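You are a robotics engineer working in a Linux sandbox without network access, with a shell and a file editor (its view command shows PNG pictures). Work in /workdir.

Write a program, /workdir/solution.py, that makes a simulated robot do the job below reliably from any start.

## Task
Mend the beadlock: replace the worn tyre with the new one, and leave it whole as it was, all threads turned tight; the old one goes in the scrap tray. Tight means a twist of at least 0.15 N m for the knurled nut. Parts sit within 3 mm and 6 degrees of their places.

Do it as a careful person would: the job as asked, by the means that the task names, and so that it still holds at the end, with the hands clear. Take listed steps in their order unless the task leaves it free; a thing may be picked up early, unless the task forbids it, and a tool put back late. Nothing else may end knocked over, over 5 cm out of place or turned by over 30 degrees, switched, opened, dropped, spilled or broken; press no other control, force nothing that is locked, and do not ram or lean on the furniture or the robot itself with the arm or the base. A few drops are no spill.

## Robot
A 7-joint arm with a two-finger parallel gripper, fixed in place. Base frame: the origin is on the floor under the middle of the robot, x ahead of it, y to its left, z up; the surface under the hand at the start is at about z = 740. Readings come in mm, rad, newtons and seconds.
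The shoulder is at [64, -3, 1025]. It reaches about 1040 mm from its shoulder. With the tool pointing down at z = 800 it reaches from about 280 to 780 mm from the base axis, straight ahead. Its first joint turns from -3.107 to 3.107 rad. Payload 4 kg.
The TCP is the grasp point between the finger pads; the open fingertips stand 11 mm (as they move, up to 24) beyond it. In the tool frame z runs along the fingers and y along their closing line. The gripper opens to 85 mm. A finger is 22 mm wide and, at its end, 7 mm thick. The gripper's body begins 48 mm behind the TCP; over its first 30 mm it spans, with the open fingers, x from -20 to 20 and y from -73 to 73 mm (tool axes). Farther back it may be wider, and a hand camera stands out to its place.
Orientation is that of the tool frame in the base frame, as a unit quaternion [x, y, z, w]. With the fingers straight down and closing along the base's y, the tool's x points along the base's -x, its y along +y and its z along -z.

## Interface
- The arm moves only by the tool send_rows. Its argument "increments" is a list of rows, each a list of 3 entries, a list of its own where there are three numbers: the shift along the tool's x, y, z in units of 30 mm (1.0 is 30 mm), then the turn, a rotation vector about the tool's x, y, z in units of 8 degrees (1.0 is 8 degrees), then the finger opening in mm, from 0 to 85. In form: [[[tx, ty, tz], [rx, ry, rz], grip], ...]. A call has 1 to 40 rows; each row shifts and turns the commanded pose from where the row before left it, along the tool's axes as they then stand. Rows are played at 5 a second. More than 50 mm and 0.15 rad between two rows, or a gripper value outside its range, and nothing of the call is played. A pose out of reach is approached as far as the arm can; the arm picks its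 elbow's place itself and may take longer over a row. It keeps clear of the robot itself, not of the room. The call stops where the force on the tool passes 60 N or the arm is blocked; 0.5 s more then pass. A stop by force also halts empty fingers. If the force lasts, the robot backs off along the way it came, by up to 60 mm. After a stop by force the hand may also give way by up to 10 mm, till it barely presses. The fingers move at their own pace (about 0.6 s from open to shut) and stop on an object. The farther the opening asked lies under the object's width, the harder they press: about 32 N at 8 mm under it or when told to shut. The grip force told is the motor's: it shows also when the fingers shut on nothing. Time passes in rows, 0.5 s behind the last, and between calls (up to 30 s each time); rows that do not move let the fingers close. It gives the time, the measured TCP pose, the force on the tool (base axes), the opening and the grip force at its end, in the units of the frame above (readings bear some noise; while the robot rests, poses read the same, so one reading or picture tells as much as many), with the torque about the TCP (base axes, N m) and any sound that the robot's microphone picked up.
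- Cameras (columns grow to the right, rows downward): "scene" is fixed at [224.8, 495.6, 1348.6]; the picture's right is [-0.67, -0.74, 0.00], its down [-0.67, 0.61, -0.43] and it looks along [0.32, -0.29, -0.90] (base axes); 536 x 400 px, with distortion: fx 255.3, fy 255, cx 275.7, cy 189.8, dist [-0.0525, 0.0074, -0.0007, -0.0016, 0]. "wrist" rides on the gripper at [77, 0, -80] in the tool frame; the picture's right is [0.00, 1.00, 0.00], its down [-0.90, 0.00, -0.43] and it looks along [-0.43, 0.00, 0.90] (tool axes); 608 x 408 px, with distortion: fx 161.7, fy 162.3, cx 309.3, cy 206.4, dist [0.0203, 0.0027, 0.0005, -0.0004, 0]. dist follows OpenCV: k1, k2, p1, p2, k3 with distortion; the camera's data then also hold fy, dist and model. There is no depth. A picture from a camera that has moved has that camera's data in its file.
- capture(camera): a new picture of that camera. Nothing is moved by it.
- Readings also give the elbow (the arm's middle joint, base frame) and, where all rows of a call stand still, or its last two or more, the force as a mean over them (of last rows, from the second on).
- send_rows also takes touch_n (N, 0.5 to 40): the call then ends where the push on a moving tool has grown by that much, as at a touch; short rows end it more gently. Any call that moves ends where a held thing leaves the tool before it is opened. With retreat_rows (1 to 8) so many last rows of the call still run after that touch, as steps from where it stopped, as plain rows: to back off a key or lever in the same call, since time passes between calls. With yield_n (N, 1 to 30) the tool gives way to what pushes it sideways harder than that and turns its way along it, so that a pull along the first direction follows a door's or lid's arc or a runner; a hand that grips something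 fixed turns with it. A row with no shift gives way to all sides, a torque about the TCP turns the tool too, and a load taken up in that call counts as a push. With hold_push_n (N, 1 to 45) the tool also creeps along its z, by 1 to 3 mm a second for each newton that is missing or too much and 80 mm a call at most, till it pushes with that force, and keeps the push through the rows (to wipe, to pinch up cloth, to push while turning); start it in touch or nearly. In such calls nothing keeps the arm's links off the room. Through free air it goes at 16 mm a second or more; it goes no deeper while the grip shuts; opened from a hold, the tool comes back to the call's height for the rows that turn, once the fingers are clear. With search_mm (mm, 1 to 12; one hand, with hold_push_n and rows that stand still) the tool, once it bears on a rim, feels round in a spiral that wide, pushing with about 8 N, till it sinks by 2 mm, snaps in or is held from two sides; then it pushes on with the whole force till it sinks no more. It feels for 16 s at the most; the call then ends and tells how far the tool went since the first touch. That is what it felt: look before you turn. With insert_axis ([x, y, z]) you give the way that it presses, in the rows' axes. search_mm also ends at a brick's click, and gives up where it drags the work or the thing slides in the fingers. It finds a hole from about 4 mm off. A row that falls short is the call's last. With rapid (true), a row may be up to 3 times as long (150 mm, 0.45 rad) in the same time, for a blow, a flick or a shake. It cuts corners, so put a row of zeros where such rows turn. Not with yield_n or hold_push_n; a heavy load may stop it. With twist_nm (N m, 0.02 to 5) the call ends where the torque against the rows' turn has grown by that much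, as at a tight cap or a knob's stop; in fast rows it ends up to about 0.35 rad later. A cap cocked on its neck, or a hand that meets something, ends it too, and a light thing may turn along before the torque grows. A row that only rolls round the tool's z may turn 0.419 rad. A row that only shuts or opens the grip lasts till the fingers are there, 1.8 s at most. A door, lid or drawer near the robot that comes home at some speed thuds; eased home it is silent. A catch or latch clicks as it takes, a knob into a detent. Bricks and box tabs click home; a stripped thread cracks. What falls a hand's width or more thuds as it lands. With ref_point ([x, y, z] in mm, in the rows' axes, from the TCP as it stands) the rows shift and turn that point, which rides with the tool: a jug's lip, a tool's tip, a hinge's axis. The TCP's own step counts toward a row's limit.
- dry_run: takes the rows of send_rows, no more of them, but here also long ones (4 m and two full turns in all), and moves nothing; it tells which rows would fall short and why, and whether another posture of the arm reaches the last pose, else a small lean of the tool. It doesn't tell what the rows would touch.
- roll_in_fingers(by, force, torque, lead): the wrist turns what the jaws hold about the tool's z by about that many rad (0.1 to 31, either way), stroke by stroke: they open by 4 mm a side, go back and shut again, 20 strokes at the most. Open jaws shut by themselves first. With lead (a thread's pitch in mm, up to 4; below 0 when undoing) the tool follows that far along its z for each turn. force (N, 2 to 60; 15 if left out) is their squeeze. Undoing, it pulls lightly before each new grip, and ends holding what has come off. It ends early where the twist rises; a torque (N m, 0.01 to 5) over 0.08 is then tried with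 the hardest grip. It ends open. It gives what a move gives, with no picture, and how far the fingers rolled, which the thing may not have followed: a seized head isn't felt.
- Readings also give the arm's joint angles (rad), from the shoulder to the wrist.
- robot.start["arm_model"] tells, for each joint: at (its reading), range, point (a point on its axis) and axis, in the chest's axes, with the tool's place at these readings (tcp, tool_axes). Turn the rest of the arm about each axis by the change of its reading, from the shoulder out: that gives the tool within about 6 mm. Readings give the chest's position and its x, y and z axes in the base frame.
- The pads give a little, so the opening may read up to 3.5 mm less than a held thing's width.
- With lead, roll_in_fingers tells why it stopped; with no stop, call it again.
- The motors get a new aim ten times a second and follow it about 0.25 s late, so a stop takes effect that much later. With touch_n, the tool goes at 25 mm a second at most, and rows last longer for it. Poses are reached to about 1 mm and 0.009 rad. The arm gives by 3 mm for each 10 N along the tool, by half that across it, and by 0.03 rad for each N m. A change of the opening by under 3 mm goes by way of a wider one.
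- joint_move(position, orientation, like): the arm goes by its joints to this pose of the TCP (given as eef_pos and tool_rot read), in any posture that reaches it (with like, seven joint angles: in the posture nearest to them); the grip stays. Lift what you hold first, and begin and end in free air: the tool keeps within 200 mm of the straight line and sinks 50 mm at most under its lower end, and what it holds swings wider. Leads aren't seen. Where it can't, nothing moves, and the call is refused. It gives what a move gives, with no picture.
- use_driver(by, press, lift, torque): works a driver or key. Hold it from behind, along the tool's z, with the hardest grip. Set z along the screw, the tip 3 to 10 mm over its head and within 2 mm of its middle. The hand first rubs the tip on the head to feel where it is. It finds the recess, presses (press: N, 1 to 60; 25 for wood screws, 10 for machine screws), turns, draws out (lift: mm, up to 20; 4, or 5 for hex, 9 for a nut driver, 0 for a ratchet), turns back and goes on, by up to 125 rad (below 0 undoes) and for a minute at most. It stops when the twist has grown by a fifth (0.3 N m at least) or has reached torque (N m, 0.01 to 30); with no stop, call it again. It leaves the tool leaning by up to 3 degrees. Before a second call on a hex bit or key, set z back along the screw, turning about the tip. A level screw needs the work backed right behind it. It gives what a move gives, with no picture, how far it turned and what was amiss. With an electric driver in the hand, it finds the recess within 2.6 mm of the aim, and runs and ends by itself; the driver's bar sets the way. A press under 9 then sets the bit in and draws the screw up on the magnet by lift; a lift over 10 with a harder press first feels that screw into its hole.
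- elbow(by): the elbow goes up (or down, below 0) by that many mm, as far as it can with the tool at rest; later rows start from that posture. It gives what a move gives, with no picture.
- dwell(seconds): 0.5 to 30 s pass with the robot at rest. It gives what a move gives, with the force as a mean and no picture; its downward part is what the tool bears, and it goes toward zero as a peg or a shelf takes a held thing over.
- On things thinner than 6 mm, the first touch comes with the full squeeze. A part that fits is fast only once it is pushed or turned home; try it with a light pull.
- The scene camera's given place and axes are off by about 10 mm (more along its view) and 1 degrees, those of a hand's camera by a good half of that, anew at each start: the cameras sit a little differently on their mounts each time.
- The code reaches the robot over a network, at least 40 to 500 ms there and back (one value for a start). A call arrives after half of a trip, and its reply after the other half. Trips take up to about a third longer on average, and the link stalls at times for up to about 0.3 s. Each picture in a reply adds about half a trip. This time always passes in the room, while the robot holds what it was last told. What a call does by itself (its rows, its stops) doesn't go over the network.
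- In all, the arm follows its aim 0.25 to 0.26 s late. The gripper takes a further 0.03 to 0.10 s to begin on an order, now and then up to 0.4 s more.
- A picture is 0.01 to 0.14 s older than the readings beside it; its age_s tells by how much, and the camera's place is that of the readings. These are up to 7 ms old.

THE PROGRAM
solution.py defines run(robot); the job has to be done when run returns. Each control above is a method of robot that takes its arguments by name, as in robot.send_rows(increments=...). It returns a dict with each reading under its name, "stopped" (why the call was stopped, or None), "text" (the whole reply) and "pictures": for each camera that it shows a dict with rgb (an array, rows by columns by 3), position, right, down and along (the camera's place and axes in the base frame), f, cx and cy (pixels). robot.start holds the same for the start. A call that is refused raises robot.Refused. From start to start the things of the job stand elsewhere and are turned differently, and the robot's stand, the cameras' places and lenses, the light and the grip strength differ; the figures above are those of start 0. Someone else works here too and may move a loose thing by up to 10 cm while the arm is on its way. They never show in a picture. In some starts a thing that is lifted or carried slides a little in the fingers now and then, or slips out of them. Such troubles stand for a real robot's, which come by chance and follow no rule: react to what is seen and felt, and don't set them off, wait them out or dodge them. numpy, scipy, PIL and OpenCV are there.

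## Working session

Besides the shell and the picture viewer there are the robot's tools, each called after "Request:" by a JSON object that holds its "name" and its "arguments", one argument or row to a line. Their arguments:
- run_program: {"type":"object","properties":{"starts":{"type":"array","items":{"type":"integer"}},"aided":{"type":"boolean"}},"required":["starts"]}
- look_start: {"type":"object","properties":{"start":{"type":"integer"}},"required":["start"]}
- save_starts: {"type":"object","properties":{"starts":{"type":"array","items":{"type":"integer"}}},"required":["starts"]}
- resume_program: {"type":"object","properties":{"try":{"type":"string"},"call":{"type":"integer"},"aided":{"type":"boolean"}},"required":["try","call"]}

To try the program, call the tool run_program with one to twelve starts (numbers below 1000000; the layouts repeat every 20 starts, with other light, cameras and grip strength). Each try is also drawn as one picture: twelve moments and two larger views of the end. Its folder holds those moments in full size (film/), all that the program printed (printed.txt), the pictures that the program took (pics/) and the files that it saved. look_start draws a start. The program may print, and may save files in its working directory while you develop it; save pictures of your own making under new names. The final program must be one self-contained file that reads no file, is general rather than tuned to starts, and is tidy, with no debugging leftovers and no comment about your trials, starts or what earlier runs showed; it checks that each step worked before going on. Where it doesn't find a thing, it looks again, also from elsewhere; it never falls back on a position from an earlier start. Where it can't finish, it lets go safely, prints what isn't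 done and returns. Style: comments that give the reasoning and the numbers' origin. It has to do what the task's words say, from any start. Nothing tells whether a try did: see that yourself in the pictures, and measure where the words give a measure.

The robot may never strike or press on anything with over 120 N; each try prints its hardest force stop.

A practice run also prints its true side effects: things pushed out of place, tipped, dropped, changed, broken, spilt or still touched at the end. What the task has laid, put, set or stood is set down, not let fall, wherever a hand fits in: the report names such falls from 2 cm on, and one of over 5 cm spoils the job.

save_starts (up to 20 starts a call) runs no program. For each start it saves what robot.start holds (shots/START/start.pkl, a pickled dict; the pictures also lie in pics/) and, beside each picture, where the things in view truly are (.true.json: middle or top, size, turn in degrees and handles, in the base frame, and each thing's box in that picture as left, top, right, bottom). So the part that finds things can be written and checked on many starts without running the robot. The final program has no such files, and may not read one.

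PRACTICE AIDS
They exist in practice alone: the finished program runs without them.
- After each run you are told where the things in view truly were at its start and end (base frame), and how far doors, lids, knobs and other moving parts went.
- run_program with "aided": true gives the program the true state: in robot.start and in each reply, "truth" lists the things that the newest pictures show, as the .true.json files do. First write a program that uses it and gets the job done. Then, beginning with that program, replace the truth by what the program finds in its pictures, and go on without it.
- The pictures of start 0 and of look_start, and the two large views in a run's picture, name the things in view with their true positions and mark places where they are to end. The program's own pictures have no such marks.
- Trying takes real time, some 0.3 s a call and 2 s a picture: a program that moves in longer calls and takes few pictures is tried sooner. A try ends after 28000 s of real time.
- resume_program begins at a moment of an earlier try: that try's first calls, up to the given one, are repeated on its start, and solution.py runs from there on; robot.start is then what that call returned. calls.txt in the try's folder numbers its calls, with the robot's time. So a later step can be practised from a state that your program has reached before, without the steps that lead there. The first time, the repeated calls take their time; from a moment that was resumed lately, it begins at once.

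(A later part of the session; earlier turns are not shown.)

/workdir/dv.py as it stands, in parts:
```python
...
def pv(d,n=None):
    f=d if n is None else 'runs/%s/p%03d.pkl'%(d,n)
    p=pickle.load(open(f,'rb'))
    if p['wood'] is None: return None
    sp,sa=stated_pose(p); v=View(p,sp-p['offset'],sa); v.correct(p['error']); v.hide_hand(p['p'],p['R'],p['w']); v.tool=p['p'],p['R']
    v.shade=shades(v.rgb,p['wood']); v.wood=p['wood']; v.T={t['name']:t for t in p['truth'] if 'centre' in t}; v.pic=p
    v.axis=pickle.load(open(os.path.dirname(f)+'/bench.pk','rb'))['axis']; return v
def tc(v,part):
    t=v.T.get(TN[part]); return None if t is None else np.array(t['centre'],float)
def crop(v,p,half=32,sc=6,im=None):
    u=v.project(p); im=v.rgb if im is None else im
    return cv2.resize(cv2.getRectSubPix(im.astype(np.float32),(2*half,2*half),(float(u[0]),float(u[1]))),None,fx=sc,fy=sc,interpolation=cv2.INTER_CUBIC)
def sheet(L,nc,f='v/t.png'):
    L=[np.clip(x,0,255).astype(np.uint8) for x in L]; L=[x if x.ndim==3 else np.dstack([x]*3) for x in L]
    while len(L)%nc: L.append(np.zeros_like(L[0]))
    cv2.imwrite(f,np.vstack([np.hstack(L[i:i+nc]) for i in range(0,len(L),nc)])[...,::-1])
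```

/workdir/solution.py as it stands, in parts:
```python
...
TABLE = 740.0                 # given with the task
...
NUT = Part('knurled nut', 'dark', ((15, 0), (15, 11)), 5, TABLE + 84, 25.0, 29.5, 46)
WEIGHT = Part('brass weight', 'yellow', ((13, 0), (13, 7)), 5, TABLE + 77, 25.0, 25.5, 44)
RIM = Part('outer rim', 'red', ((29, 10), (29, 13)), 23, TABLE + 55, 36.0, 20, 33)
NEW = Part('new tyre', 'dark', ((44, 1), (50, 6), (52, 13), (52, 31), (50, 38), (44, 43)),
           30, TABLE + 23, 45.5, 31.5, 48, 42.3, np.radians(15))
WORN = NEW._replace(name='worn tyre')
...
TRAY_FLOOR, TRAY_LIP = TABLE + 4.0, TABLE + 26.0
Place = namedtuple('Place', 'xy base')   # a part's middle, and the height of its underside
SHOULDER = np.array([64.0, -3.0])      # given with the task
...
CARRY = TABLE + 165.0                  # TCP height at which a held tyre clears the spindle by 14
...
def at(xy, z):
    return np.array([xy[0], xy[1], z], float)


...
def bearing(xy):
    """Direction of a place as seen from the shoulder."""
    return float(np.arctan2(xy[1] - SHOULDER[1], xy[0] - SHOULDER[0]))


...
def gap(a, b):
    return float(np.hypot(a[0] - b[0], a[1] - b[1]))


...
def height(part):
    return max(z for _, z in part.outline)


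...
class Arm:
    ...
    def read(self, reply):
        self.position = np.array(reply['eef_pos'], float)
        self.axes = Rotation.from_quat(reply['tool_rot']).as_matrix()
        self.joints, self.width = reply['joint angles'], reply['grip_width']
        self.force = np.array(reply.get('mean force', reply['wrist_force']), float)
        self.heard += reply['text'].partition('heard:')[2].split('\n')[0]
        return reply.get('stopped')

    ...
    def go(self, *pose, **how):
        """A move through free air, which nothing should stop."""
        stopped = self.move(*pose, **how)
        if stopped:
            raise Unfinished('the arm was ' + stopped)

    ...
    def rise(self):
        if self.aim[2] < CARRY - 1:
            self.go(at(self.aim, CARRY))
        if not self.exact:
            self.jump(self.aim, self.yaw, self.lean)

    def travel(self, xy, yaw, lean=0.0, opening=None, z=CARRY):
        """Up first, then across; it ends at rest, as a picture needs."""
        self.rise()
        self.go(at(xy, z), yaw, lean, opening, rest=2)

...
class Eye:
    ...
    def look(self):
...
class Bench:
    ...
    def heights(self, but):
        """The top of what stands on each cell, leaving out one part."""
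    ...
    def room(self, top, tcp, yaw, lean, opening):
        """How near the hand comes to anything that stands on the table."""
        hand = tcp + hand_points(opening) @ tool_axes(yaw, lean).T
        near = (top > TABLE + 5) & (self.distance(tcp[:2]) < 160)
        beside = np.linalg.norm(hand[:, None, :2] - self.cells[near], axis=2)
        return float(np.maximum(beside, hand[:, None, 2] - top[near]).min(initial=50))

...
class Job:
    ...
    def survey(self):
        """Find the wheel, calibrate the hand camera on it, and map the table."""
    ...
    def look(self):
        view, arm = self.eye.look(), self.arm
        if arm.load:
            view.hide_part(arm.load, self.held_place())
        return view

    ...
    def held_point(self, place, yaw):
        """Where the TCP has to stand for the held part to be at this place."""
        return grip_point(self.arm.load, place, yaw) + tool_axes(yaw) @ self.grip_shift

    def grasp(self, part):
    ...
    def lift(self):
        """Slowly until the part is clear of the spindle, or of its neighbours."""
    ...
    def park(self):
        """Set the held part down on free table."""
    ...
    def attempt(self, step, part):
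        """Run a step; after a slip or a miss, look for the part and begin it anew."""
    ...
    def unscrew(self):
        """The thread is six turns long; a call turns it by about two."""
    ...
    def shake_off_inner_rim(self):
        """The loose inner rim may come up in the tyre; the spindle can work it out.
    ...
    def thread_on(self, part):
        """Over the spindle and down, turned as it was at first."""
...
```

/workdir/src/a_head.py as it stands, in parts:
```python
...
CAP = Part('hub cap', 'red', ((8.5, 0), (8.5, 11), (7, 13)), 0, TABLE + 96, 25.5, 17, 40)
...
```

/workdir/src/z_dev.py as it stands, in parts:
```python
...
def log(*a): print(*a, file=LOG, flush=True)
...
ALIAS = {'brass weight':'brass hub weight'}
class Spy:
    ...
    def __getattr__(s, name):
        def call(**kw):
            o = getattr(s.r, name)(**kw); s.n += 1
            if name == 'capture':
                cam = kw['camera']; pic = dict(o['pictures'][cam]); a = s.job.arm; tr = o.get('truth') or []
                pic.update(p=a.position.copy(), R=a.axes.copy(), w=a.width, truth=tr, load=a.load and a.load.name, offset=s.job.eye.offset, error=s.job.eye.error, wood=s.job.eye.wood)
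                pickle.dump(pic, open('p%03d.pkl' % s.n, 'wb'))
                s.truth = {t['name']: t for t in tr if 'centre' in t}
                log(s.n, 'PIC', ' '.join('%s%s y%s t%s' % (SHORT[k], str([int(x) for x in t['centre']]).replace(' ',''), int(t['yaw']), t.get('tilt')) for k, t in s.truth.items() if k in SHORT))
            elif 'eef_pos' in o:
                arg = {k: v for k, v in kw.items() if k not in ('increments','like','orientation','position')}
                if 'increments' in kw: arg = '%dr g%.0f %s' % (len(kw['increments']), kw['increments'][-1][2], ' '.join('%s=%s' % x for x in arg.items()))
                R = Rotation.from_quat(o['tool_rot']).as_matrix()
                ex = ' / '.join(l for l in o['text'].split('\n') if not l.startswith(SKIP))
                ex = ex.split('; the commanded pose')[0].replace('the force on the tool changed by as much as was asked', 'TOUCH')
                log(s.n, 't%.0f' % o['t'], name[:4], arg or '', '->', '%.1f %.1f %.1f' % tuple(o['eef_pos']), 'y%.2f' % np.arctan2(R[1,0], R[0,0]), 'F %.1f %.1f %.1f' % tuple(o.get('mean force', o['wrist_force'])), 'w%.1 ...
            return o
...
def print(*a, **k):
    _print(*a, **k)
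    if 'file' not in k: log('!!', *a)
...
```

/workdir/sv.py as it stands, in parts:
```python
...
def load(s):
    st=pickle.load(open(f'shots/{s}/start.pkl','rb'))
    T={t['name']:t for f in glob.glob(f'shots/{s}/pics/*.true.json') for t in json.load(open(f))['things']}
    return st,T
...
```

```bash
cd /workdir && cat src/d_job.py
```

```text
# ------------------------------------------------------------------ the table
def hand_points(opening):
    """Points on the hand's underside in tool axes: fingers, knuckles, body and camera."""
    half, tip = opening / 2, fingertip(opening)
    section = [(half + 8, tip), (half + 12, tip - 20), (half + 24, tip - 40), (75, -48), (40, -48)]
    points = [(x, side * y, z) for y, z in section for side in (-1, 1) for x in (-14, 14)]
    return np.array(points + [(x, y, -58) for x in (50, 80, 108) for y in (-30, 0, 30)])


class Bench:
    """A map of the table round the wheel, and where the loose things were last seen."""
    STEP = 4.0

    def __init__(self, views, axis):
        self.axis, self.tray = axis, None
        self.where = {part: Place(axis, part.seat) for part in (CAP, NUT, WEIGHT, RIM, WORN)}
        self.cells = grid(axis, 340, self.STEP)
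        seen = np.array([self.shows(view, view.clear) for view in views])
        # A cell is bare if any view shows wood there.  The leaflet is the hull of a
        # large white patch, which takes in its prints.
        self.bare = np.any(seen & [self.shows(view, view.shade['wood']) for view in views], 0)
        white = np.sum(seen & [self.shows(view, view.shade['white']) for view in views], 0)
        white = (white > 0.4 * seen.sum(0)) & ~self.bare
        patches, count = ndimage.label(ndimage.binary_dilation(white, iterations=3))
        leaflet = np.zeros(white.shape, np.uint8)
        for k in range(1, count + 1):
            points = np.argwhere(white & (patches == k))[:, ::-1]
            if len(points) * self.STEP ** 2 > 60 ** 2:
                cv2.fillConvexPoly(leaflet, cv2.convexHull(points.astype(np.int32)), 1)
        self.leaflet = (leaflet > 0) & ~self.bare

    def shows(self, view, image):
        return smooth(view.sample(image, self.cells, TABLE), band(0, 6, self.STEP)) > 0.6

    def distance(self, xy):
        return np.linalg.norm(self.cells - xy, axis=2)

    def on_wheel(self, place):
        return gap(place.xy, self.axis) < 5

    def heights(self, but):
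        """The top of what stands on each cell, leaving out one part."""
        top = np.where(self.leaflet, 2000.0, TABLE)
        discs = [(self.axis, 60, TABLE + 6), (self.axis, 30, TABLE + 41),   # plate, inner rim
                 (self.axis, 5, SPINDLE_TOP)]
        discs += [(place.xy, radius(part), place.base + height(part))
                  for part, place in self.where.items() if part != but]
        for xy, r, z in discs:
            top = np.where(self.distance(xy) <= r, np.maximum(top, z), top)
        if self.tray:
            sides = heading(self.tray.angle + np.array([0, np.pi / 2]))
            beyond = (np.abs((self.cells - self.tray.xy) @ sides.T) - TRAY_SIZE / 2).max(2)
            top = np.maximum(top, np.select([beyond > 0, beyond > -6], [0, TRAY_LIP], TABLE + 1))
        return top

    def room(self, top, tcp, yaw, lean, opening):
        """How near the hand comes to anything that stands on the table."""
        hand = tcp + hand_points(opening) @ tool_axes(yaw, lean).T
        near = (top > TABLE + 5) & (self.distance(tcp[:2]) < 160)
        beside = np.linalg.norm(hand[:, None, :2] - self.cells[near], axis=2)
        return float(np.maximum(beside, hand[:, None, 2] - top[near]).min(initial=50))

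    def best_yaw(self, part, place, wish):
        """The hand's turn for this part and place: with room, and near the wish.

        The last joint turns 3.05 either way of the bearing.  Leaning towards the
        robot adds reach, so a tyre is pinched within 1.3 of that side.
        """
        top, middle = self.heights(part), bearing(place.xy)
        turns = np.arange(-2.7, -0.25, 0.15) if part.lean else np.arange(-2.7, 2.75, 0.15)
        yaws = np.r_[np.clip(wish - middle, turns[0], turns[-1]), turns] + middle
        return float(max(yaws, key=lambda yaw: min(self.room(
            top, grip_point(part, place, yaw), yaw, part.lean, part.opening + 6), 25)
            - 5 * abs(yaw - wish)))

    def free_spot(self, part):
        """Bare wood near the wheel, with 45 mm for the fingers all round if it can be had.

        The hand and its camera stand out 110 mm, which sets the distance from the
        spindle and from the leaflet.
        """
        free = self.bare & (self.heights(part) == TABLE)
        margin = ndimage.distance_transform_edt(free) * self.STEP - radius(part)
        from_leaflet = ndimage.distance_transform_edt(~self.leaflet) * self.STEP
        from_wheel, reach = self.distance(self.axis), self.distance(SHOULDER)
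        score = np.minimum(margin, 45) + 0.5 * np.minimum(from_leaflet, 130) - 0.2 * from_wheel
        score[(margin < 15) | (from_wheel < 120) | (reach < 280) | (reach > 680)] = -np.inf
        k = np.unravel_index(score.argmax(), score.shape)
        if np.isinf(score[k]):
            raise Unfinished('there is no free place for the ' + part.name)
        return Place(self.cells[k], TABLE)

    def still_free(self, view, part, place):
        """Strike off the map what has come to lie near this place since the survey."""
        near = self.distance(place.xy) < radius(part) + 25
        taken = near & self.shows(view, view.clear) & self.shows(view, sum(
            view.shade[colour] for colour in ('dark', 'yellow', 'red')))
        self.bare &= ~taken
        return taken.sum() < 4


# -------------------------------------------------------------------- the job
class Job:
    def __init__(self, robot):
        self.arm = Arm(robot)
        self.eye = Eye(self.arm)
        self.bench = None
        self.turned = dict.fromkeys((CAP, NUT, WEIGHT, RIM, WORN, NEW), 0.0)   # since the start
        self.grip_yaw, self.grip_shift = 0.0, np.zeros(3)

    # ---- finding things
    def survey(self):
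        """Find the wheel, calibrate the hand camera on it, and map the table."""
        arm, eye = self.arm, self.eye
        for wheel in self.wheel_guesses():
            middle = bearing(wheel)
            yaw = middle + 1.5
            arm.jump(at(wheel - CAMERA_OUT * heading(yaw), TABLE + 220), yaw,
                     like=[middle, 0.6, 0, 1.3, 0, 1.2, 1.5])       # elbow up, over the table
            arm.go(rest=1)
            score, wheel = wheel_candidates(eye.look(), wheel, 200)[0]
            if score < 0.3:            # seen from above, the wheel scores 0.55 or more
                continue
            views = []
            for turn, back, z in ((1.5, 1, 220), (1.5, 0, 150), (0, 1, 150),
                                  (-1.5, 1, 220), (-1.5, 0, 150)):
                yaw = bearing(wheel) + turn
                arm.go(at(wheel - back * CAMERA_OUT * heading(yaw), TABLE + z), yaw, rest=2)
                views.append(eye.look())
            axis = eye.learn(views, wheel)
            if axis is not None:
                break
        else:
            raise Unfinished('the wheel was not found')
        bench = self.bench = Bench(views, axis)
        bench.tray = self.seek('scrap tray', axis, lambda view: find_tray(view, axis, 320), views)
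        bench.where[NEW] = self.seek(NEW.name, axis,
                                     lambda view: self.spot(view, NEW, axis, 320), views)

    def wheel_guesses(self):
        """What the fixed camera shows, twice over, and then places all round in reach."""
        for _ in range(2):
            picture = self.arm.robot.capture(camera='scene')['pictures']['scene']
            view = View(picture, *stated_pose(picture))
            for score, xy in wheel_candidates(view, SHOULDER, 800):
                if score > 0.15 and 300 < gap(xy, SHOULDER) < 720:
                    yield xy
        ahead = bearing(self.arm.position)
        for turn in (0, 0.5, -0.5):
            yield SHOULDER + 480 * heading(ahead + turn)

    def seek(self, name, near, find, views=()):
        """Try `find` on these views, then on new ones from above and around a place."""
        for view in views:
            found = find(view)
            if found:
                return found
        top, middle = self.bench.heights(None), bearing(near)
        for out, way in ((0, 0), (110, np.pi), (130, -1.6), (130, 1.6), (110, 0)):
            over = near + out * heading(middle + way)
            for yaw in (bearing(over) - 1.5, bearing(over) + 1.5):
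                tcp = at(over - CAMERA_OUT * heading(yaw), CARRY)
                if 280 < gap(tcp, SHOULDER) < 700 and self.bench.room(top, tcp, yaw, 0, 85) > 10:
                    self.arm.travel(tcp, yaw, opening=None if self.arm.load else 85)
                    found = find(self.look())
                    if found:
                        return found
        raise Unfinished('the %s was not found' % name)

    def look(self):
        view, arm = self.eye.look(), self.arm
        if arm.load:
            view.hide_part(arm.load, self.held_place())
        return view

    def spot(self, view, part, near, within=160):
        """Where this view shows the part: on the spindle or lying near a place."""
        bench = self.bench
        if gap(near, bench.axis) < 100 and 40 < gap(view.position, bench.axis) < 140 \
                and part in bench.where:
            base = level_on_spindle(view, part, bench.axis)
            if base is not None:
                return Place(bench.axis, base)
        shun = [(bench.axis, 40 + radius(part))]
        shun += [(place.xy, radius(other)) for other, place in bench.where.items()
                 if other != part and other.colour == part.colour]
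        place = find_part(view, part, near, within, shun)
        return None if place and part == NEW and place.base == TRAY_FLOOR else place

    def hover(self, part, place):
        """Go to where the fingers point at the part; returns the hand's turn."""
        wish = bearing(place.xy) - np.pi / 2
        yaw = self.bench.best_yaw(part, place, wish)
        target, along = grip_point(part, place, yaw), tool_axes(yaw, part.lean)[:, 2]
        self.arm.travel(target + along * (CARRY - target[2]) / along[2], yaw, part.lean,
                        part.opening if part.lean else 60)
        return yaw

    def locate(self, part):
        """Hover over the part and measure it from there, following it if it was moved."""
        where = self.bench.where
        for _ in range(5):
            last = where[part]
            yaw = self.hover(part, last)
            view = self.look()
            where[part] = self.seek(part.name, last.xy,
                                    lambda view: self.spot(view, part, last.xy), [view])
            if gap(where[part].xy, last.xy) < 8:
                moved = gap(view.tool[0], self.arm.position) > 1
                return self.hover(part, where[part]) if moved else yaw
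        raise Retry('it could not be measured')

    # ---- taking and setting down
    def held_place(self):
        arm = self.arm
        middle = self.held_point(Place(np.zeros(2), 0.0), arm.yaw)
        return Place((arm.position - middle)[:2], arm.position[2] - middle[2])

    def held_point(self, place, yaw):
        """Where the TCP has to stand for the held part to be at this place."""
        return grip_point(self.arm.load, place, yaw) + tool_axes(yaw) @ self.grip_shift

    def grasp(self, part):
        arm, bench = self.arm, self.bench
        yaw = self.locate(part)
        place = bench.where[part]
        if bench.on_wheel(place) and abs(place.base - part.seat) < 5:
            place = place._replace(base=part.seat)
        target, axes = grip_point(part, place, yaw), tool_axes(yaw, part.lean)
        # On a tyre the inner finger has less play than the outer one.
        entry = target + axes[:, 1] * (2.5 if part.lean else 0)
        # 45 mm higher, the fingertips clear whatever may have been pushed under them.
        arm.go(entry - 45 * axes[:, 2], opening=part.opening, step=20)
        if arm.feel(entry, step=5, force=7) > 2.5:
            arm.go(arm.aim - 45 * axes[:, 2], step=15)
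            raise Retry('a finger met something')
        if part.lean:
            arm.go(target, opening=part.width + 6.5, rest=1)
        arm.go(opening=0, rest=4)
        if abs(arm.width - part.width) > 3:
            width = arm.width
            self.let_go(part)
            raise Retry('the jaws closed to %.0f mm' % width)
        # The jaws centre the part along their line; along x it stays where it was seen.
        arm.load, self.grip_yaw = part, yaw
        self.grip_shift = (arm.position - target) @ tool_axes(yaw) * [1, 0, 1]

    def lift(self):
        """Slowly until the part is clear of the spindle, or of its neighbours."""
        arm, part = self.arm, self.arm.load
        place = self.bench.where[part]
        clear = SPINDLE_TOP + 3 if self.bench.on_wheel(place) else TRAY_LIP
        if arm.move(at(arm.aim, clear + part.hold), step=5, touch_n=15):
            arm.feel(at(arm.aim, place.base + part.hold - 3))
            self.let_go(part)
            raise Retry('it stuck on the way up')
        arm.rise()

    def let_go(self, part):
        """Open no more than needed, and draw the fingers out along their length."""
        arm = self.arm
        if arm.load:
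            self.turned[part] += arm.yaw - self.grip_yaw
        arm.load = None
        if part.lean:
            arm.go(opening=part.width + 8.5, rest=2)
            arm.go(arm.aim + 3 * arm.axes[:, 1], opening=part.opening)
        else:
            arm.go(opening=part.opening, rest=3)
        arm.go(arm.aim - 45 * arm.axes[:, 2], step=15)
        arm.rise()

    def set_down(self, place, yaw, over):
        """Lower the held part by touch from `over`; returns how high above its place it rests."""
        arm = self.arm
        target = self.held_point(place, yaw)
        arm.go(at(target, target[2] + over - place.base), yaw, step=20, rest=1)
        if target[2] + 20 < arm.aim[2] and place.base < TRAY_LIP:
            if arm.move(target + 12 * UP, step=5, touch_n=5):
                return arm.position[2] - target[2]
        return arm.feel(target - 8 * UP) - 8

    def park(self):
        """Set the held part down on free table."""
        arm, bench, part = self.arm, self.bench, self.arm.load
        for _ in range(6):
            place = bench.free_spot(part)
            yaw = bench.best_yaw(part, place, bearing(place.xy) - np.pi / 2)
            arm.travel(self.held_point(place, yaw), yaw, part.lean)
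            if not bench.still_free(self.look(), part, place):
                continue
            if self.set_down(place, yaw, TABLE + height(NEW) + 8) < 10:
                bench.where[part] = place
                return self.let_go(part)
            bench.bare &= bench.distance(place.xy) > radius(part) + 15
        raise Unfinished('the %s could not be set down' % part.name)

    # ---- the steps
    def attempt(self, step, part):
        """Run a step; after a slip or a miss, look for the part and begin it anew."""
        for _ in range(7):
            try:
                return step(part)
            except Retry as trouble:
                print('%s: %s; trying again' % (part.name, trouble))
                if 'slipped' in str(trouble):
                    middle = self.arm.position[:2] - part.aside * heading(self.arm.yaw - np.pi / 2)
                    if gap(middle, self.bench.axis) < 15:
                        self.bench.where[part] = Place(self.bench.axis, part.seat)
                    else:
                        self.bench.where[part] = Place(middle, TABLE)
                    self.arm.go(opening=part.opening, rest=3)
        raise Unfinished('the %s failed time and again' % part.name)

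    def take_off(self, part):
        self.grasp(part)
        if part == NUT and self.bench.on_wheel(self.bench.where[NUT]):
            self.unscrew()
        self.lift()
        self.park()

    def unscrew(self):
        """The thread is six turns long; a call turns it by about two."""
        arm = self.arm
        arm.load = None                # the fingers open between the strokes
        for _ in range(7):
            if 'come off' in arm.roll(-31):
                arm.load, self.grip_shift = NUT, np.zeros(3)
                return
        self.let_go(NUT)
        raise Retry('it did not come off its thread')

    def scrap(self, part):
        arm, bench = self.arm, self.bench
        self.grasp(part)
        if bench.on_wheel(bench.where[part]):
            self.shake_off_inner_rim()
        self.lift()
        for _ in range(5):
            last = bench.tray.xy
            yaw = bench.best_yaw(part, Place(last, TRAY_FLOOR), bearing(last) - np.pi / 2)
            arm.travel(self.held_point(Place(last, TRAY_FLOOR), yaw)[:2] - 45 * heading(yaw),
                       yaw, part.lean)     # held back, so that the tyre doesn't hide the tray
            bench.tray = self.seek('scrap tray', last, lambda view: find_tray(view, last, 140),
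                                   [self.look()])
            if gap(bench.tray.xy, last) > 25:
                continue
            place = Place(bench.tray.xy, TRAY_FLOOR)
            yaw = bench.best_yaw(part, place, yaw)
            arm.travel(self.held_point(place, yaw), yaw, part.lean)
            if self.set_down(place, yaw, TRAY_LIP + 15) < 10:     # on the lip it would be 22
                break
        else:
            self.park()
            raise Retry('it did not go into the tray')
        bench.where[part] = place
        self.let_go(part)
        arm.go(opening=85, rest=2)
        bench.where[part] = self.seek(part.name, place.xy,
                                      lambda view: self.spot(view, part, place.xy), [self.look()])
        if bench.where[part].base != TRAY_FLOOR:
            raise Retry('it lies outside the tray')

    def shake_off_inner_rim(self):
        """The loose inner rim may come up in the tyre; the spindle can work it out.

        Once the tyre is 20 mm up, it meets no force from the side unless the rim
        is still in it.
        """
        arm = self.arm
        seated, across = arm.aim.copy(), arm.axes[:, 0]
        for size in (3.5, 4.5, 5.5, 5.5):
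            for k in range(1, 7):
                arm.go(seated + 2.5 * k * UP + across * size * (-1) ** k, step=4, rest=1)
            pushes = []
            for side in (-1, 1):
                arm.go(seated + 22 * UP + across * 5 * side, step=4, rest=4)
                pushes.append(arm.force @ across)
            arm.go(seated + 22 * UP, step=4)
            if pushes[0] - pushes[1] < 1.5:
                return
            arm.feel(seated)
        self.let_go(WORN)
        raise Retry('the inner rim is stuck in it')

    def put_on(self, part):
        arm, bench = self.arm, self.bench
        self.grasp(part)
        place = bench.where[part]
        if bench.on_wheel(place) and (part == NUT or abs(place.base - part.seat) < 5):
            self.make_fast(part)
        else:
            self.lift()
            self.thread_on(part)
            self.make_fast(part)
        self.let_go(part)
        bench.where[part] = Place(bench.axis, part.seat)
        self.locate(part)
        place = bench.where[part]
        if not bench.on_wheel(place) or abs(place.base - part.seat) > 5:
            raise Retry('it is not on its seat')

    def thread_on(self, part):
        """Over the spindle and down, turned as it was at first."""
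        arm, bench = self.arm, self.bench
        middle = bearing(bench.axis)
        yaw = middle - np.pi / 2
        if part in (CAP, WEIGHT, RIM):
            yaw = middle + np.clip(wrap(self.grip_yaw - self.turned[part] - middle), -2.7, 2.7)
        place = Place(bench.axis, THREAD_START if part == NUT else part.seat)
        arm.travel(self.held_point(place, yaw), yaw, part.lean)
        high = self.set_down(place, yaw, SPINDLE_TOP + 6)
        if high > 4:                   # it stands on the spindle's tip or on a rim's edge
            seated = arm.position[2] - high
            arm.move(rest=3, hold_push_n=6, search_mm=5)
            arm.adopt()
            high = arm.position[2] - seated
        if high > 6:
            arm.move(at(arm.aim, CARRY), step=5, touch_n=15)
            self.park()
            raise Retry('it did not go on')

    def make_fast(self, part):
        arm = self.arm
        if part == NUT:
            # Twice the 0.15 N m asked for, as the reading chatters by up to 0.1.
            arm.load = None
            for _ in range(7):
                if 'torque asked' in arm.roll(31, torque=0.33):
                    return
            self.let_go(NUT)
            raise Retry('it did not turn tight')
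        if part == CAP:
            arm.heard = ''
            for force in (14, 20):     # it snaps home at about 10 N
                arm.feel(arm.aim - 16 * UP, force=force)
                if 'snap' in arm.heard:
                    return

    def give_up(self):
        """Set down what is held, and take the hand away."""
        arm = self.arm
        for _ in range(2):
            try:
                if arm.load:
                    self.park()
                arm.go(opening=max(arm.width + 14, arm.opening) if arm.width < 70 else 85, rest=3)
                return arm.rise()
            except (Retry, Unfinished, arm.robot.Refused):
                if arm.load:
                    arm.feel(at(arm.aim, TABLE + 20), step=5)
                    arm.load = None


def run(robot):
    job = Job(robot)
    steps = [('take off the ' + part.name, job.take_off, part) for part in (CAP, NUT, WEIGHT, RIM)]
    steps += [('put the worn tyre in the scrap tray', job.scrap, WORN)]
    steps += [('put on the ' + part.name, job.put_on, part)
              for part in (NEW, RIM, WEIGHT, NUT, CAP)]
    try:
        job.survey()
        while steps:
            job.attempt(*steps[0][1:])
            del steps[0]
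        job.arm.go(at(job.arm.aim, TABLE + 220), opening=85)
        print('The new tyre is on, the wheel is whole and tight, the worn tyre is in the tray.')
    except (Unfinished, robot.Refused) as trouble:
        print('Stopped: %s.  Not done: %s.' % (trouble, ', '.join(step[0] for step in steps)))
        job.give_up()
```

```bash
cd /workdir && cp runs/026_start2/bench.pk runs/028_start2/ && ls runs/028_start2 && cat runs/028_start2/log.txt && cat > a.py <<'E'
from dv import *
L=[]
for f in sorted(glob.glob('runs/028_start2/p*.pkl')):
    p=pickle.load(open(f,'rb'))
    print(f,p['wood'],p['p'],[ (t['name'],t.get('centre'),t.get('yaw'),t.get('tilt'),t.get('size')) for t in p['truth'] if 'cap' in t['name']])
    L.append(cv2.resize(p['rgb'],None,fx=1.5,fy=1.5,interpolation=cv2.INTER_CUBIC))
sheet(L,2)
E
python3 a.py
```

```text
bench.pk
calls.txt
film
film.png
log.txt
p003.pkl
p006.pkl
p009.pkl
p012.pkl
pics
printed.txt
solution.py
1 t721 join  -> 231.1 559.6 906.3 y-0.31 F 0.0 -0.2 -0.2 w40.0 
2 t724 send 9r g85  -> 192.8 421.1 800.6 y0.58 F -0.3 -0.2 -0.7 w84.6 
3 PIC inn[230,567,772] y-4 t0 new[230,568,785] y176 t0 rim[230,567,806] y0 t0 nut[230,567,829] y59 t0 cap[184,417,748] y33 t85 worn[400,660,766] y1 t0 tray[398,659,753] y34 t0
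4 t725 send 4r g85  -> 194.2 423.3 905.2 y0.58 F -0.4 -0.1 0.2 w84.6 
5 t729 send 14r g85  -> 190.3 408.3 798.8 y-1.00 F -0.4 -0.1 -0.0 w84.6 
6 PIC new[230,568,785] y176 t0 rim[230,567,806] y0 t0 wgt[231,566,820] y-1 t0 nut[230,567,829] y59 t0 cap[184,417,748] y33 t85 worn[400,660,766] y1 t0 tray[398,659,753] y34 t0
7 t731 send 4r g85  -> 190.9 408.7 904.0 y-1.00 F 1.1 0.5 -0.5 w84.6 
8 t736 send 25r g85  -> 178.3 426.1 797.7 y2.15 F -0.1 -0.1 -0.1 w84.6 
9 PIC inn[230,567,772] y-4 t0 new[230,568,785] y176 t0 rim[230,567,806] y0 t0 nut[230,567,829] y59 t0 cap[184,417,748] y33 t85 worn[400,660,766] y1 t0 tray[398,659,753] y34 t0
10 t738 send 4r g85  -> 178.6 425.0 903.2 y2.15 F -1.1 -0.1 -0.4 w84.6 
11 t742 send 14r g85  -> 176.2 411.6 797.5 y-2.57 F -0.0 0.0 -0.1 w84.6 
12 PIC new[230,568,785] y176 t0 rim[230,567,806] y0 t0 wgt[231,566,820] y-1 t0 nut[230,567,829] y59 t0 cap[184,417,748] y33 t85 worn[400,660,766] y1 t0 tray[398,659,753] y34 t0
runs/028_start2/p003.pkl [151.1  136.59 107.62] [192.8 421.1 800.6] [('hub cap', [184.0, 417.0, 748.0], 33.0, 85, [17.0, 17.0, 13.0])]
runs/028_start2/p006.pkl [151.1  136.59 107.62] [190.3 408.3 798.8] [('hub cap', [184.0, 417.0, 748.0], 33.0, 85, [17.0, 17.0, 13.0])]
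runs/028_start2/p009.pkl [151.1  136.59 107.62] [178.3 426.1 797.7] [('hub cap', [184.0, 417.0, 748.0], 33.0, 85, [17.0, 17.0, 13.0])]
runs/028_start2/p012.pkl [151.1  136.59 107.62] [176.2 411.6 797.5] [('hub cap', [184.0, 417.0, 748.0], 33.0, 85, [17.0, 17.0, 13.0])]
```

View /workdir/v/t.png

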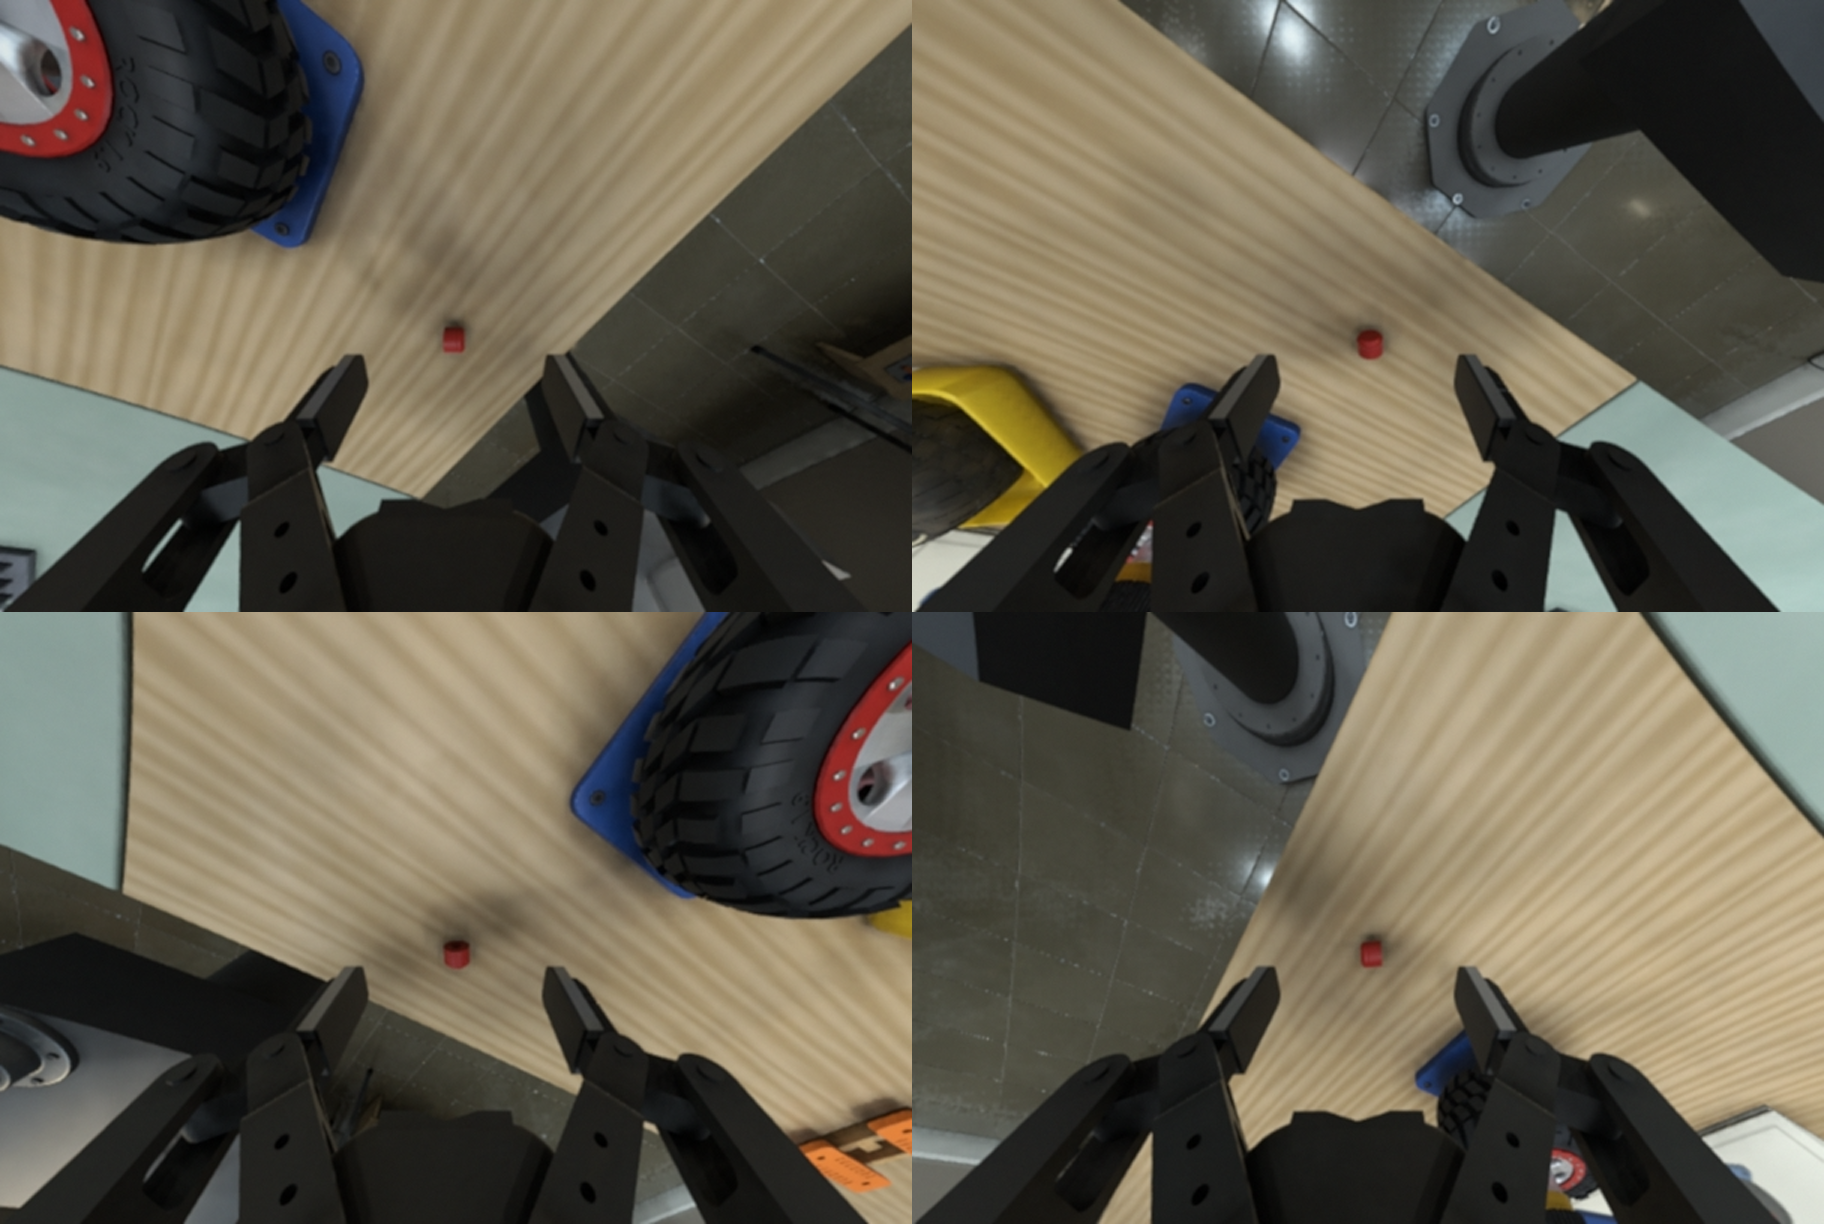

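```bash
cd /workdir && cat > a.py <<'E'
from dv import *
L=[];M=[]
for n in (3,6,9,12):
    v=pv('028_start2',n); c=tc(v,CAP)
    L.append(crop(v,c,20,10)); M.append(np.dstack([crop(v,c,20,10,v.shade['red'])*255]*3))
sheet(L+M,4)
E
python3 a.py
```

```text
(no output)
```

View /workdir/v/t.png

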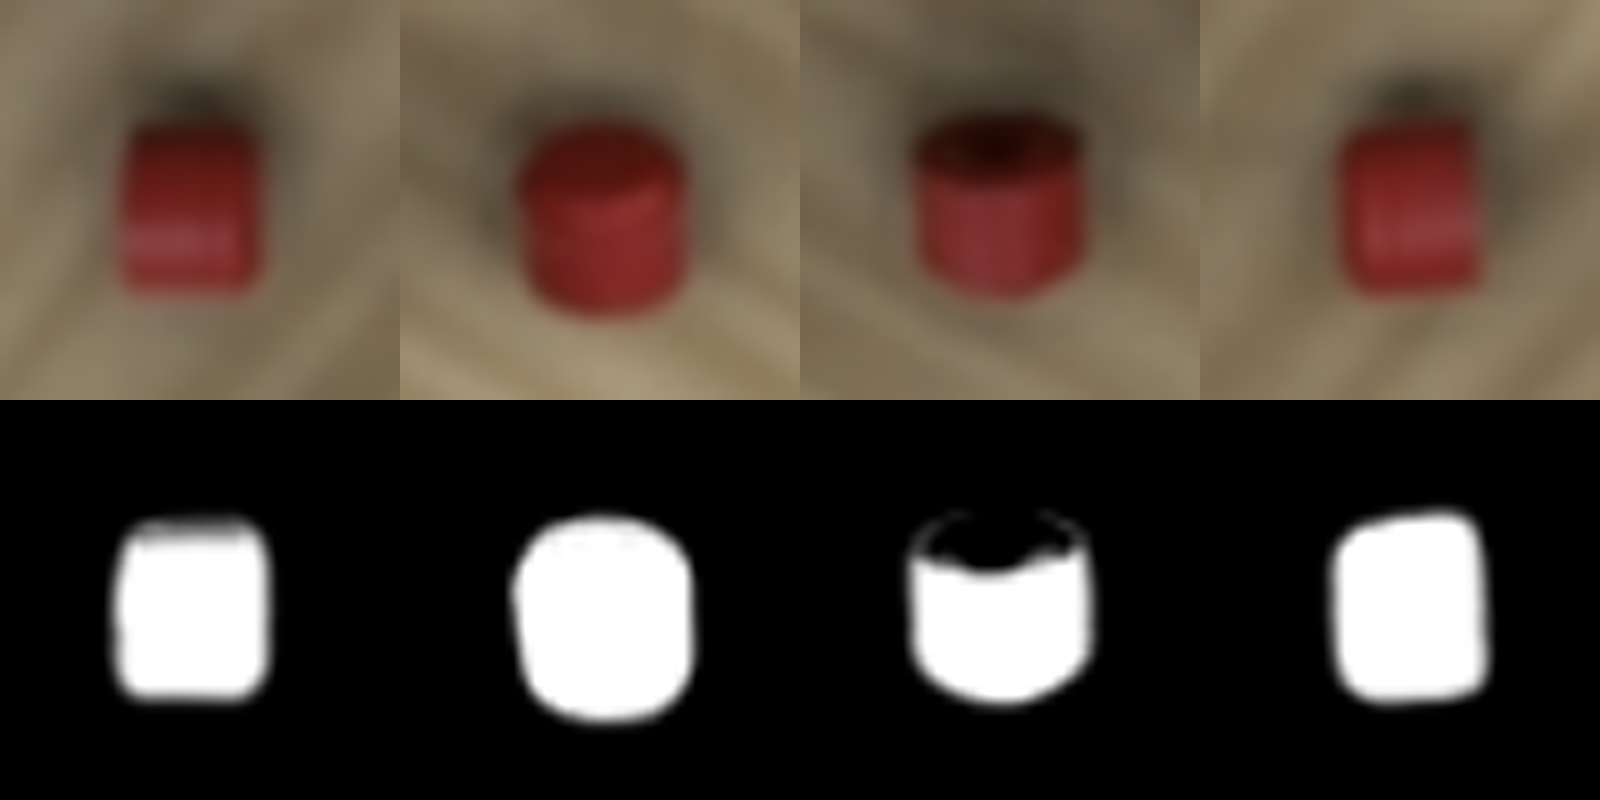

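```bash
cd /workdir && for f in runs/02[3-7]_*/log.txt; do grep -n -B3 -A9 'slipped' $f | grep -v '^--' | cut -c1-210 | sed "s/^/ /" | awk -v f=$f 'NR==1{print "== " f} {print}' | grep -v 'level_on\|best_yaw' | head -16; done | head -130
```

```text
== runs/026_start2/log.txt
 276-201 t715 send 6r g0 touch_n=15 -> 230.0 447.4 792.0 y-0.88 F -0.1 -0.1 -0.6 w16.8 
 277-202 t716 send 4r g0  -> 229.1 447.3 906.0 y-0.89 F -0.2 -0.8 0.2 w16.8 
 278-203 t718 send 7r g0  -> 231.0 559.8 906.7 y-0.31 F -0.2 0.1 1.7 w0.1 heard: thud / stopped in row 7: the held thing left the tool
 279:!! hub cap: it slipped out of the fingers; trying again
 280-204 t720 send 3r g40  -> 231.0 559.6 906.4 y-0.31 F -0.0 -0.1 0.0 w39.9 
 281->> put_on hub cap
 283-205 t721 join  -> 231.0 559.6 906.4 y-0.31 F 0.6 0.7 -0.2 w39.9 
 284-206 t722 send 3r g60  -> 231.3 566.3 904.6 y-0.28 F -0.2 -0.2 0.4 w60.1 
 285-207 PIC inn[230,567,772] y-4 t0 new[230,568,785] y176 t0 rim[230,567,806] y0 t0 nut[230,567,829] y59 t0 cap[184,417,748] y33 t85 worn[400,660,766] y1 t0 tray[398,659,753] y34 t0
 287-     find_part hub cap [230.4 566.7] 160 = None 
 288-208 t724 send 5r g85  -> 155.9 583.6 903.7 y-0.21 F -0.2 0.5 -0.3 w84.8 
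== runs/027_start1/log.txt
 80-57 t294 send 9r g44 touch_n=7 -> 417.3 -429.9 841.9 y-2.45 F 1.2 0.9 0.1 w44.3 
 81-58 t296 send 4r g0  -> 417.4 -429.8 841.9 y-2.45 F -0.0 0.1 0.2 w25.8 
 82-59 t298 send 7r g0 touch_n=15 -> 417.3 -429.9 863.0 y-2.45 F 0.3 -0.2 -2.0 w5.5 stopped in row 7: TOUCH
 83:!! brass weight: it slipped out of the fingers; trying again
 84-60 t300 send 3r g44  -> 417.4 -430.0 863.2 y-2.45 F -0.1 -0.0 -0.1 w44.1 
 85->> take_off brass weight
 87-61 t301 send 2r g44  -> 417.1 -430.3 905.2 y-2.45 F -0.1 0.6 0.4 w44.1 
 88-62 t302 join  -> 416.8 -430.4 904.5 y-2.45 F 0.0 0.5 -0.3 w44.1 
 89-63 t303 send 3r g60  -> 417.7 -430.1 904.5 y-2.45 F -0.2 -0.2 -0.3 w60.3 
 90-64 PIC inn[417,-430,772] y-90 t0 new[455,-267,762] y5 t0 rim[417,-430,806] y-90 t0 wgt[417,-430,820] y-90 t0 nut[298,-430,745] y74 t0 cap[321,-503,746] y-102 t0 worn[417,-430,785] y-90 t0 tray[474,-613,753] 
 92-65 t304 send 1r g44  -> 419.0 -430.5 887.0 y-2.45 F -0.7 -0.6 -0.5 w44.2 
 236-170 t474 send 4r g0  -> 357.8 -326.0 765.1 y2.75 F 0.3 -0.1 0.0 w24.7 
 237-171 t476 send 6r g0 touch_n=15 -> 359.7 -326.2 791.1 y2.75 F -0.2 0.0 -0.1 w24.7 
 238-172 t478 send 4r g0  -> 361.0 -325.5 908.2 y2.75 F 0.2 -1.2 -0.2 w0.1 heard: thud / stopped in row 4: the held thing left the tool
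 239:!! brass weight: it slipped out of the fingers; trying again
== runs/027_start4/log.txt
 171-123 t385 send 2r g38  -> 170.6 474.7 785.2 y-0.22 F -0.3 0.1 -0.1 w38.0 
 172-124 t387 send 4r g0  -> 170.6 474.3 785.5 y-0.22 F 0.0 -0.8 1.0 w30.4 
 173-125 t388 send 6r g0 touch_n=15 -> 170.0 474.6 811.0 y-0.22 F -0.3 0.0 0.3 w0.0 
 174:!! new tyre: it slipped out of the fingers; trying again
 175-126 t390 send 3r g48  -> 170.0 474.4 810.7 y-0.22 F -0.2 0.1 0.2 w48.6 
 176->> put_on new tyre
 178-127 t392 send 4r g48  -> 169.7 474.0 906.2 y-0.22 F 0.0 0.5 -0.4 w48.6 
 179-128 t393 send 4r g48  -> 162.4 443.9 905.1 y-0.22 F 0.2 -0.5 -0.1 w48.6 
 180-129 PIC inn[330,467,772] y1 t0 new[176,511,762] y168 t0 rim[250,328,751] y0 t0 nut[222,411,745] y-156 t0 cap[329,347,746] y-21 t0 worn[489,518,766] y-14 t0 tray[486,517,753] y9 t0
 181-     find_part new tyre [179.2 515.9] 160 = (175.4,512.4;740.0) 
 182-130 t395 send 4r g48  -> 162.6 457.8 827.4 y-0.22 F 1.0 0.5 -0.2 w48.6 
 183-131 t398 send 10r g48 touch_n=7 -> 166.0 468.3 784.9 y-0.22 F -0.4 -0.9 0.6 w48.6 
== runs/027_start9/log.txt
 199-144 t430 send 4r g0  -> 150.6 377.2 776.6 y-0.22 F 0.1 0.3 0.1 w20.7 
 200-145 t432 send 6r g0 touch_n=15 -> 150.7 375.3 800.6 y-0.22 F -0.2 -1.0 -0.3 w20.7 
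 201-146 t434 send 4r g0  -> 152.2 374.5 904.5 y-0.22 F -0.4 0.0 -0.2 w0.0 stopped in row 4: the held thing left the tool
 202:!! outer rim: it slipped out of the fingers; trying again
 203-147 t436 send 3r g33  -> 152.2 374.6 904.5 y-0.22 F -0.1 -0.1 -0.0 w32.9 
 204->> put_on outer rim
 206-148 t437 join  -> 152.2 374.6 904.5 y-0.22 F 0.2 -0.9 0.2 w32.9 
 207-149 t438 send 3r g60  -> 152.2 374.4 905.6 y-0.22 F -0.3 0.0 -0.4 w59.9 
 208-150 PIC inn[230,517,772] y-3 t0 new[230,517,785] y119 t0 rim[152,386,751] y6 t0 wgt[293,412,743] y-11 t0 nut[121,461,745] y-176 t0 cap[230,395,746] y-33 t0 worn[394,573,766] y-18 t0 tray[392,576,753] y15 t0
 209-     find_part outer rim [152.2 374.5] 160 = (152.8,385.0;740.0) 
 211-151 t440 send 3r g60  -> 153.0 385.2 905.4 y-0.22 F -0.1 0.2 -0.1 w59.9 
```

```bash
cd /workdir && cat > src/y_drop.py <<'E'


# ---- development only: let go of the held part at a random moment of a carry, to practise recovery
import random
class Dropper:
    left = None; open_rows = 0
    def arm_drop(s, lo=0, hi=21): s.left = random.randint(lo, hi); log('     DROP armed', s.left)
    def rows(s, arm, rows):
        if s.left is None or not arm.load: return rows
        out = []
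        for a, b, g in rows:
            if s.left is not None and s.left <= 0:
                s.open_rows += 1
                if s.open_rows <= 3: g = arm.load.width + 10
            if s.left is not None: s.left -= 1
            out.append([a, b, g])
        if s.open_rows:
            out += [[[0, 0, 0], [0, 0, 0], arm.load.width + 10]] * max(0, 3 - s.open_rows) + [[[0, 0, 0], [0, 0, 0], 0.0]] * 4
            s.left, s.open_rows = None, 0; log('     DROP')
        return out
DROPPER = Dropper()
E
python3 - <<'E'
s=open('/workdir/src/z_dev.py').read()
s=s.replace("""            o = getattr(s.r, name)(**kw); s.n += 1
""","""            if name == 'send_rows' and 'DROPPER' in globals() and DROPPER.left is not None and s.job.arm.load:
                kw = dict(kw, increments=DROPPER.rows(s.job.arm, kw['increments']))
                if DROPPER.left is None: kw.pop('touch_n', None)
            o = getattr(s.r, name)(**kw); s.n += 1
""")
open('/workdir/src/z_dev.py','w').write(s)
E
cat > src/x_exp1.py <<'E'

def run(robot):
    job = Job(robot); arm = job.arm
    job.survey(); bench = job.bench
    random.seed(int(bench.axis[0] * 1000))
    for part in (CAP, NUT, WEIGHT, RIM, WORN, NEW):
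        name = ALIAS.get(part.name, part.name)
        try:
            if part == NEW: back = True
            else: back = part != WORN and random.random() < 0.6
            if back and part != NEW: job.attempt(job.take_off, part)
            job.grasp(part)
            if part == NUT and not back: job.unscrew()
            if part == WORN: job.shake_off_inner_rim()
            DROPPER.arm_drop(5, 18 if part != WORN else 15)
            job.lift()
            if back: job.thread_on(part)
            elif part == WORN:
                arm.travel(job.held_point(Place(bench.tray.xy, TRAY_FLOOR), arm.yaw), arm.yaw, part.lean); arm.go(rest=10)
            else: job.park()
            log('NO DROP'); DROPPER.left = None; break
        except Retry as e:
            log('retry', e); DROPPER.left = None
        arm.go(opening=85, rest=8); arm.rise(); arm.go(lean=0, rest=2)
        job.look(); t = robot.truth.get(name)
        if not t:
            arm.go(at(arm.aim, TABLE + 260), arm.yaw + (1 if arm.yaw < bearing(arm.position) else -1), rest=2); job.look(); t = robot.truth.get(name)
        if not t: print('LANDED', name, 'lost'); continue
        c = np.array(t['centre'], float)
        print('LANDED', name, 'back' if back else 'off', 'r', int(gap(c, bench.axis)), 'z', c[2], 'tilt', t['tilt'], 'from hand', int(gap(c, arm.position)), 'n', robot.n)
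        if c[2] < TABLE or not 250 < gap(c, SHOULDER) < 720: continue
        bench.where[part] = Place(c[:2], c[2] - height(part) / 2)
        top = bench.heights(None)
        for turn in (2.1, 0, -2.1):
            yaw = bearing(c) + turn
            for z in (c[2] + 55, c[2] + 85, CARRY):
                if z >= CARRY or (not part.lean and bench.room(top, at(c, z), yaw, 0, 85) > 15): break
            z = min(z, CARRY)
            arm.travel(c, yaw, opening=85); arm.go(at(c, z), rest=2); job.look()
        arm.rise()
        if gap(c, bench.axis) < 10 and part != NEW:
            job.attempt(job.scrap if part == WORN else job.take_off, part)
        elif gap(c, bench.axis) < 50 and part != NEW: break
E
cat src/[a-d]_*.py src/x_exp1.py src/y_drop.py src/z_dev.py > solution.py; python3 -m py_compile solution.py
```

```text
(no output)
```

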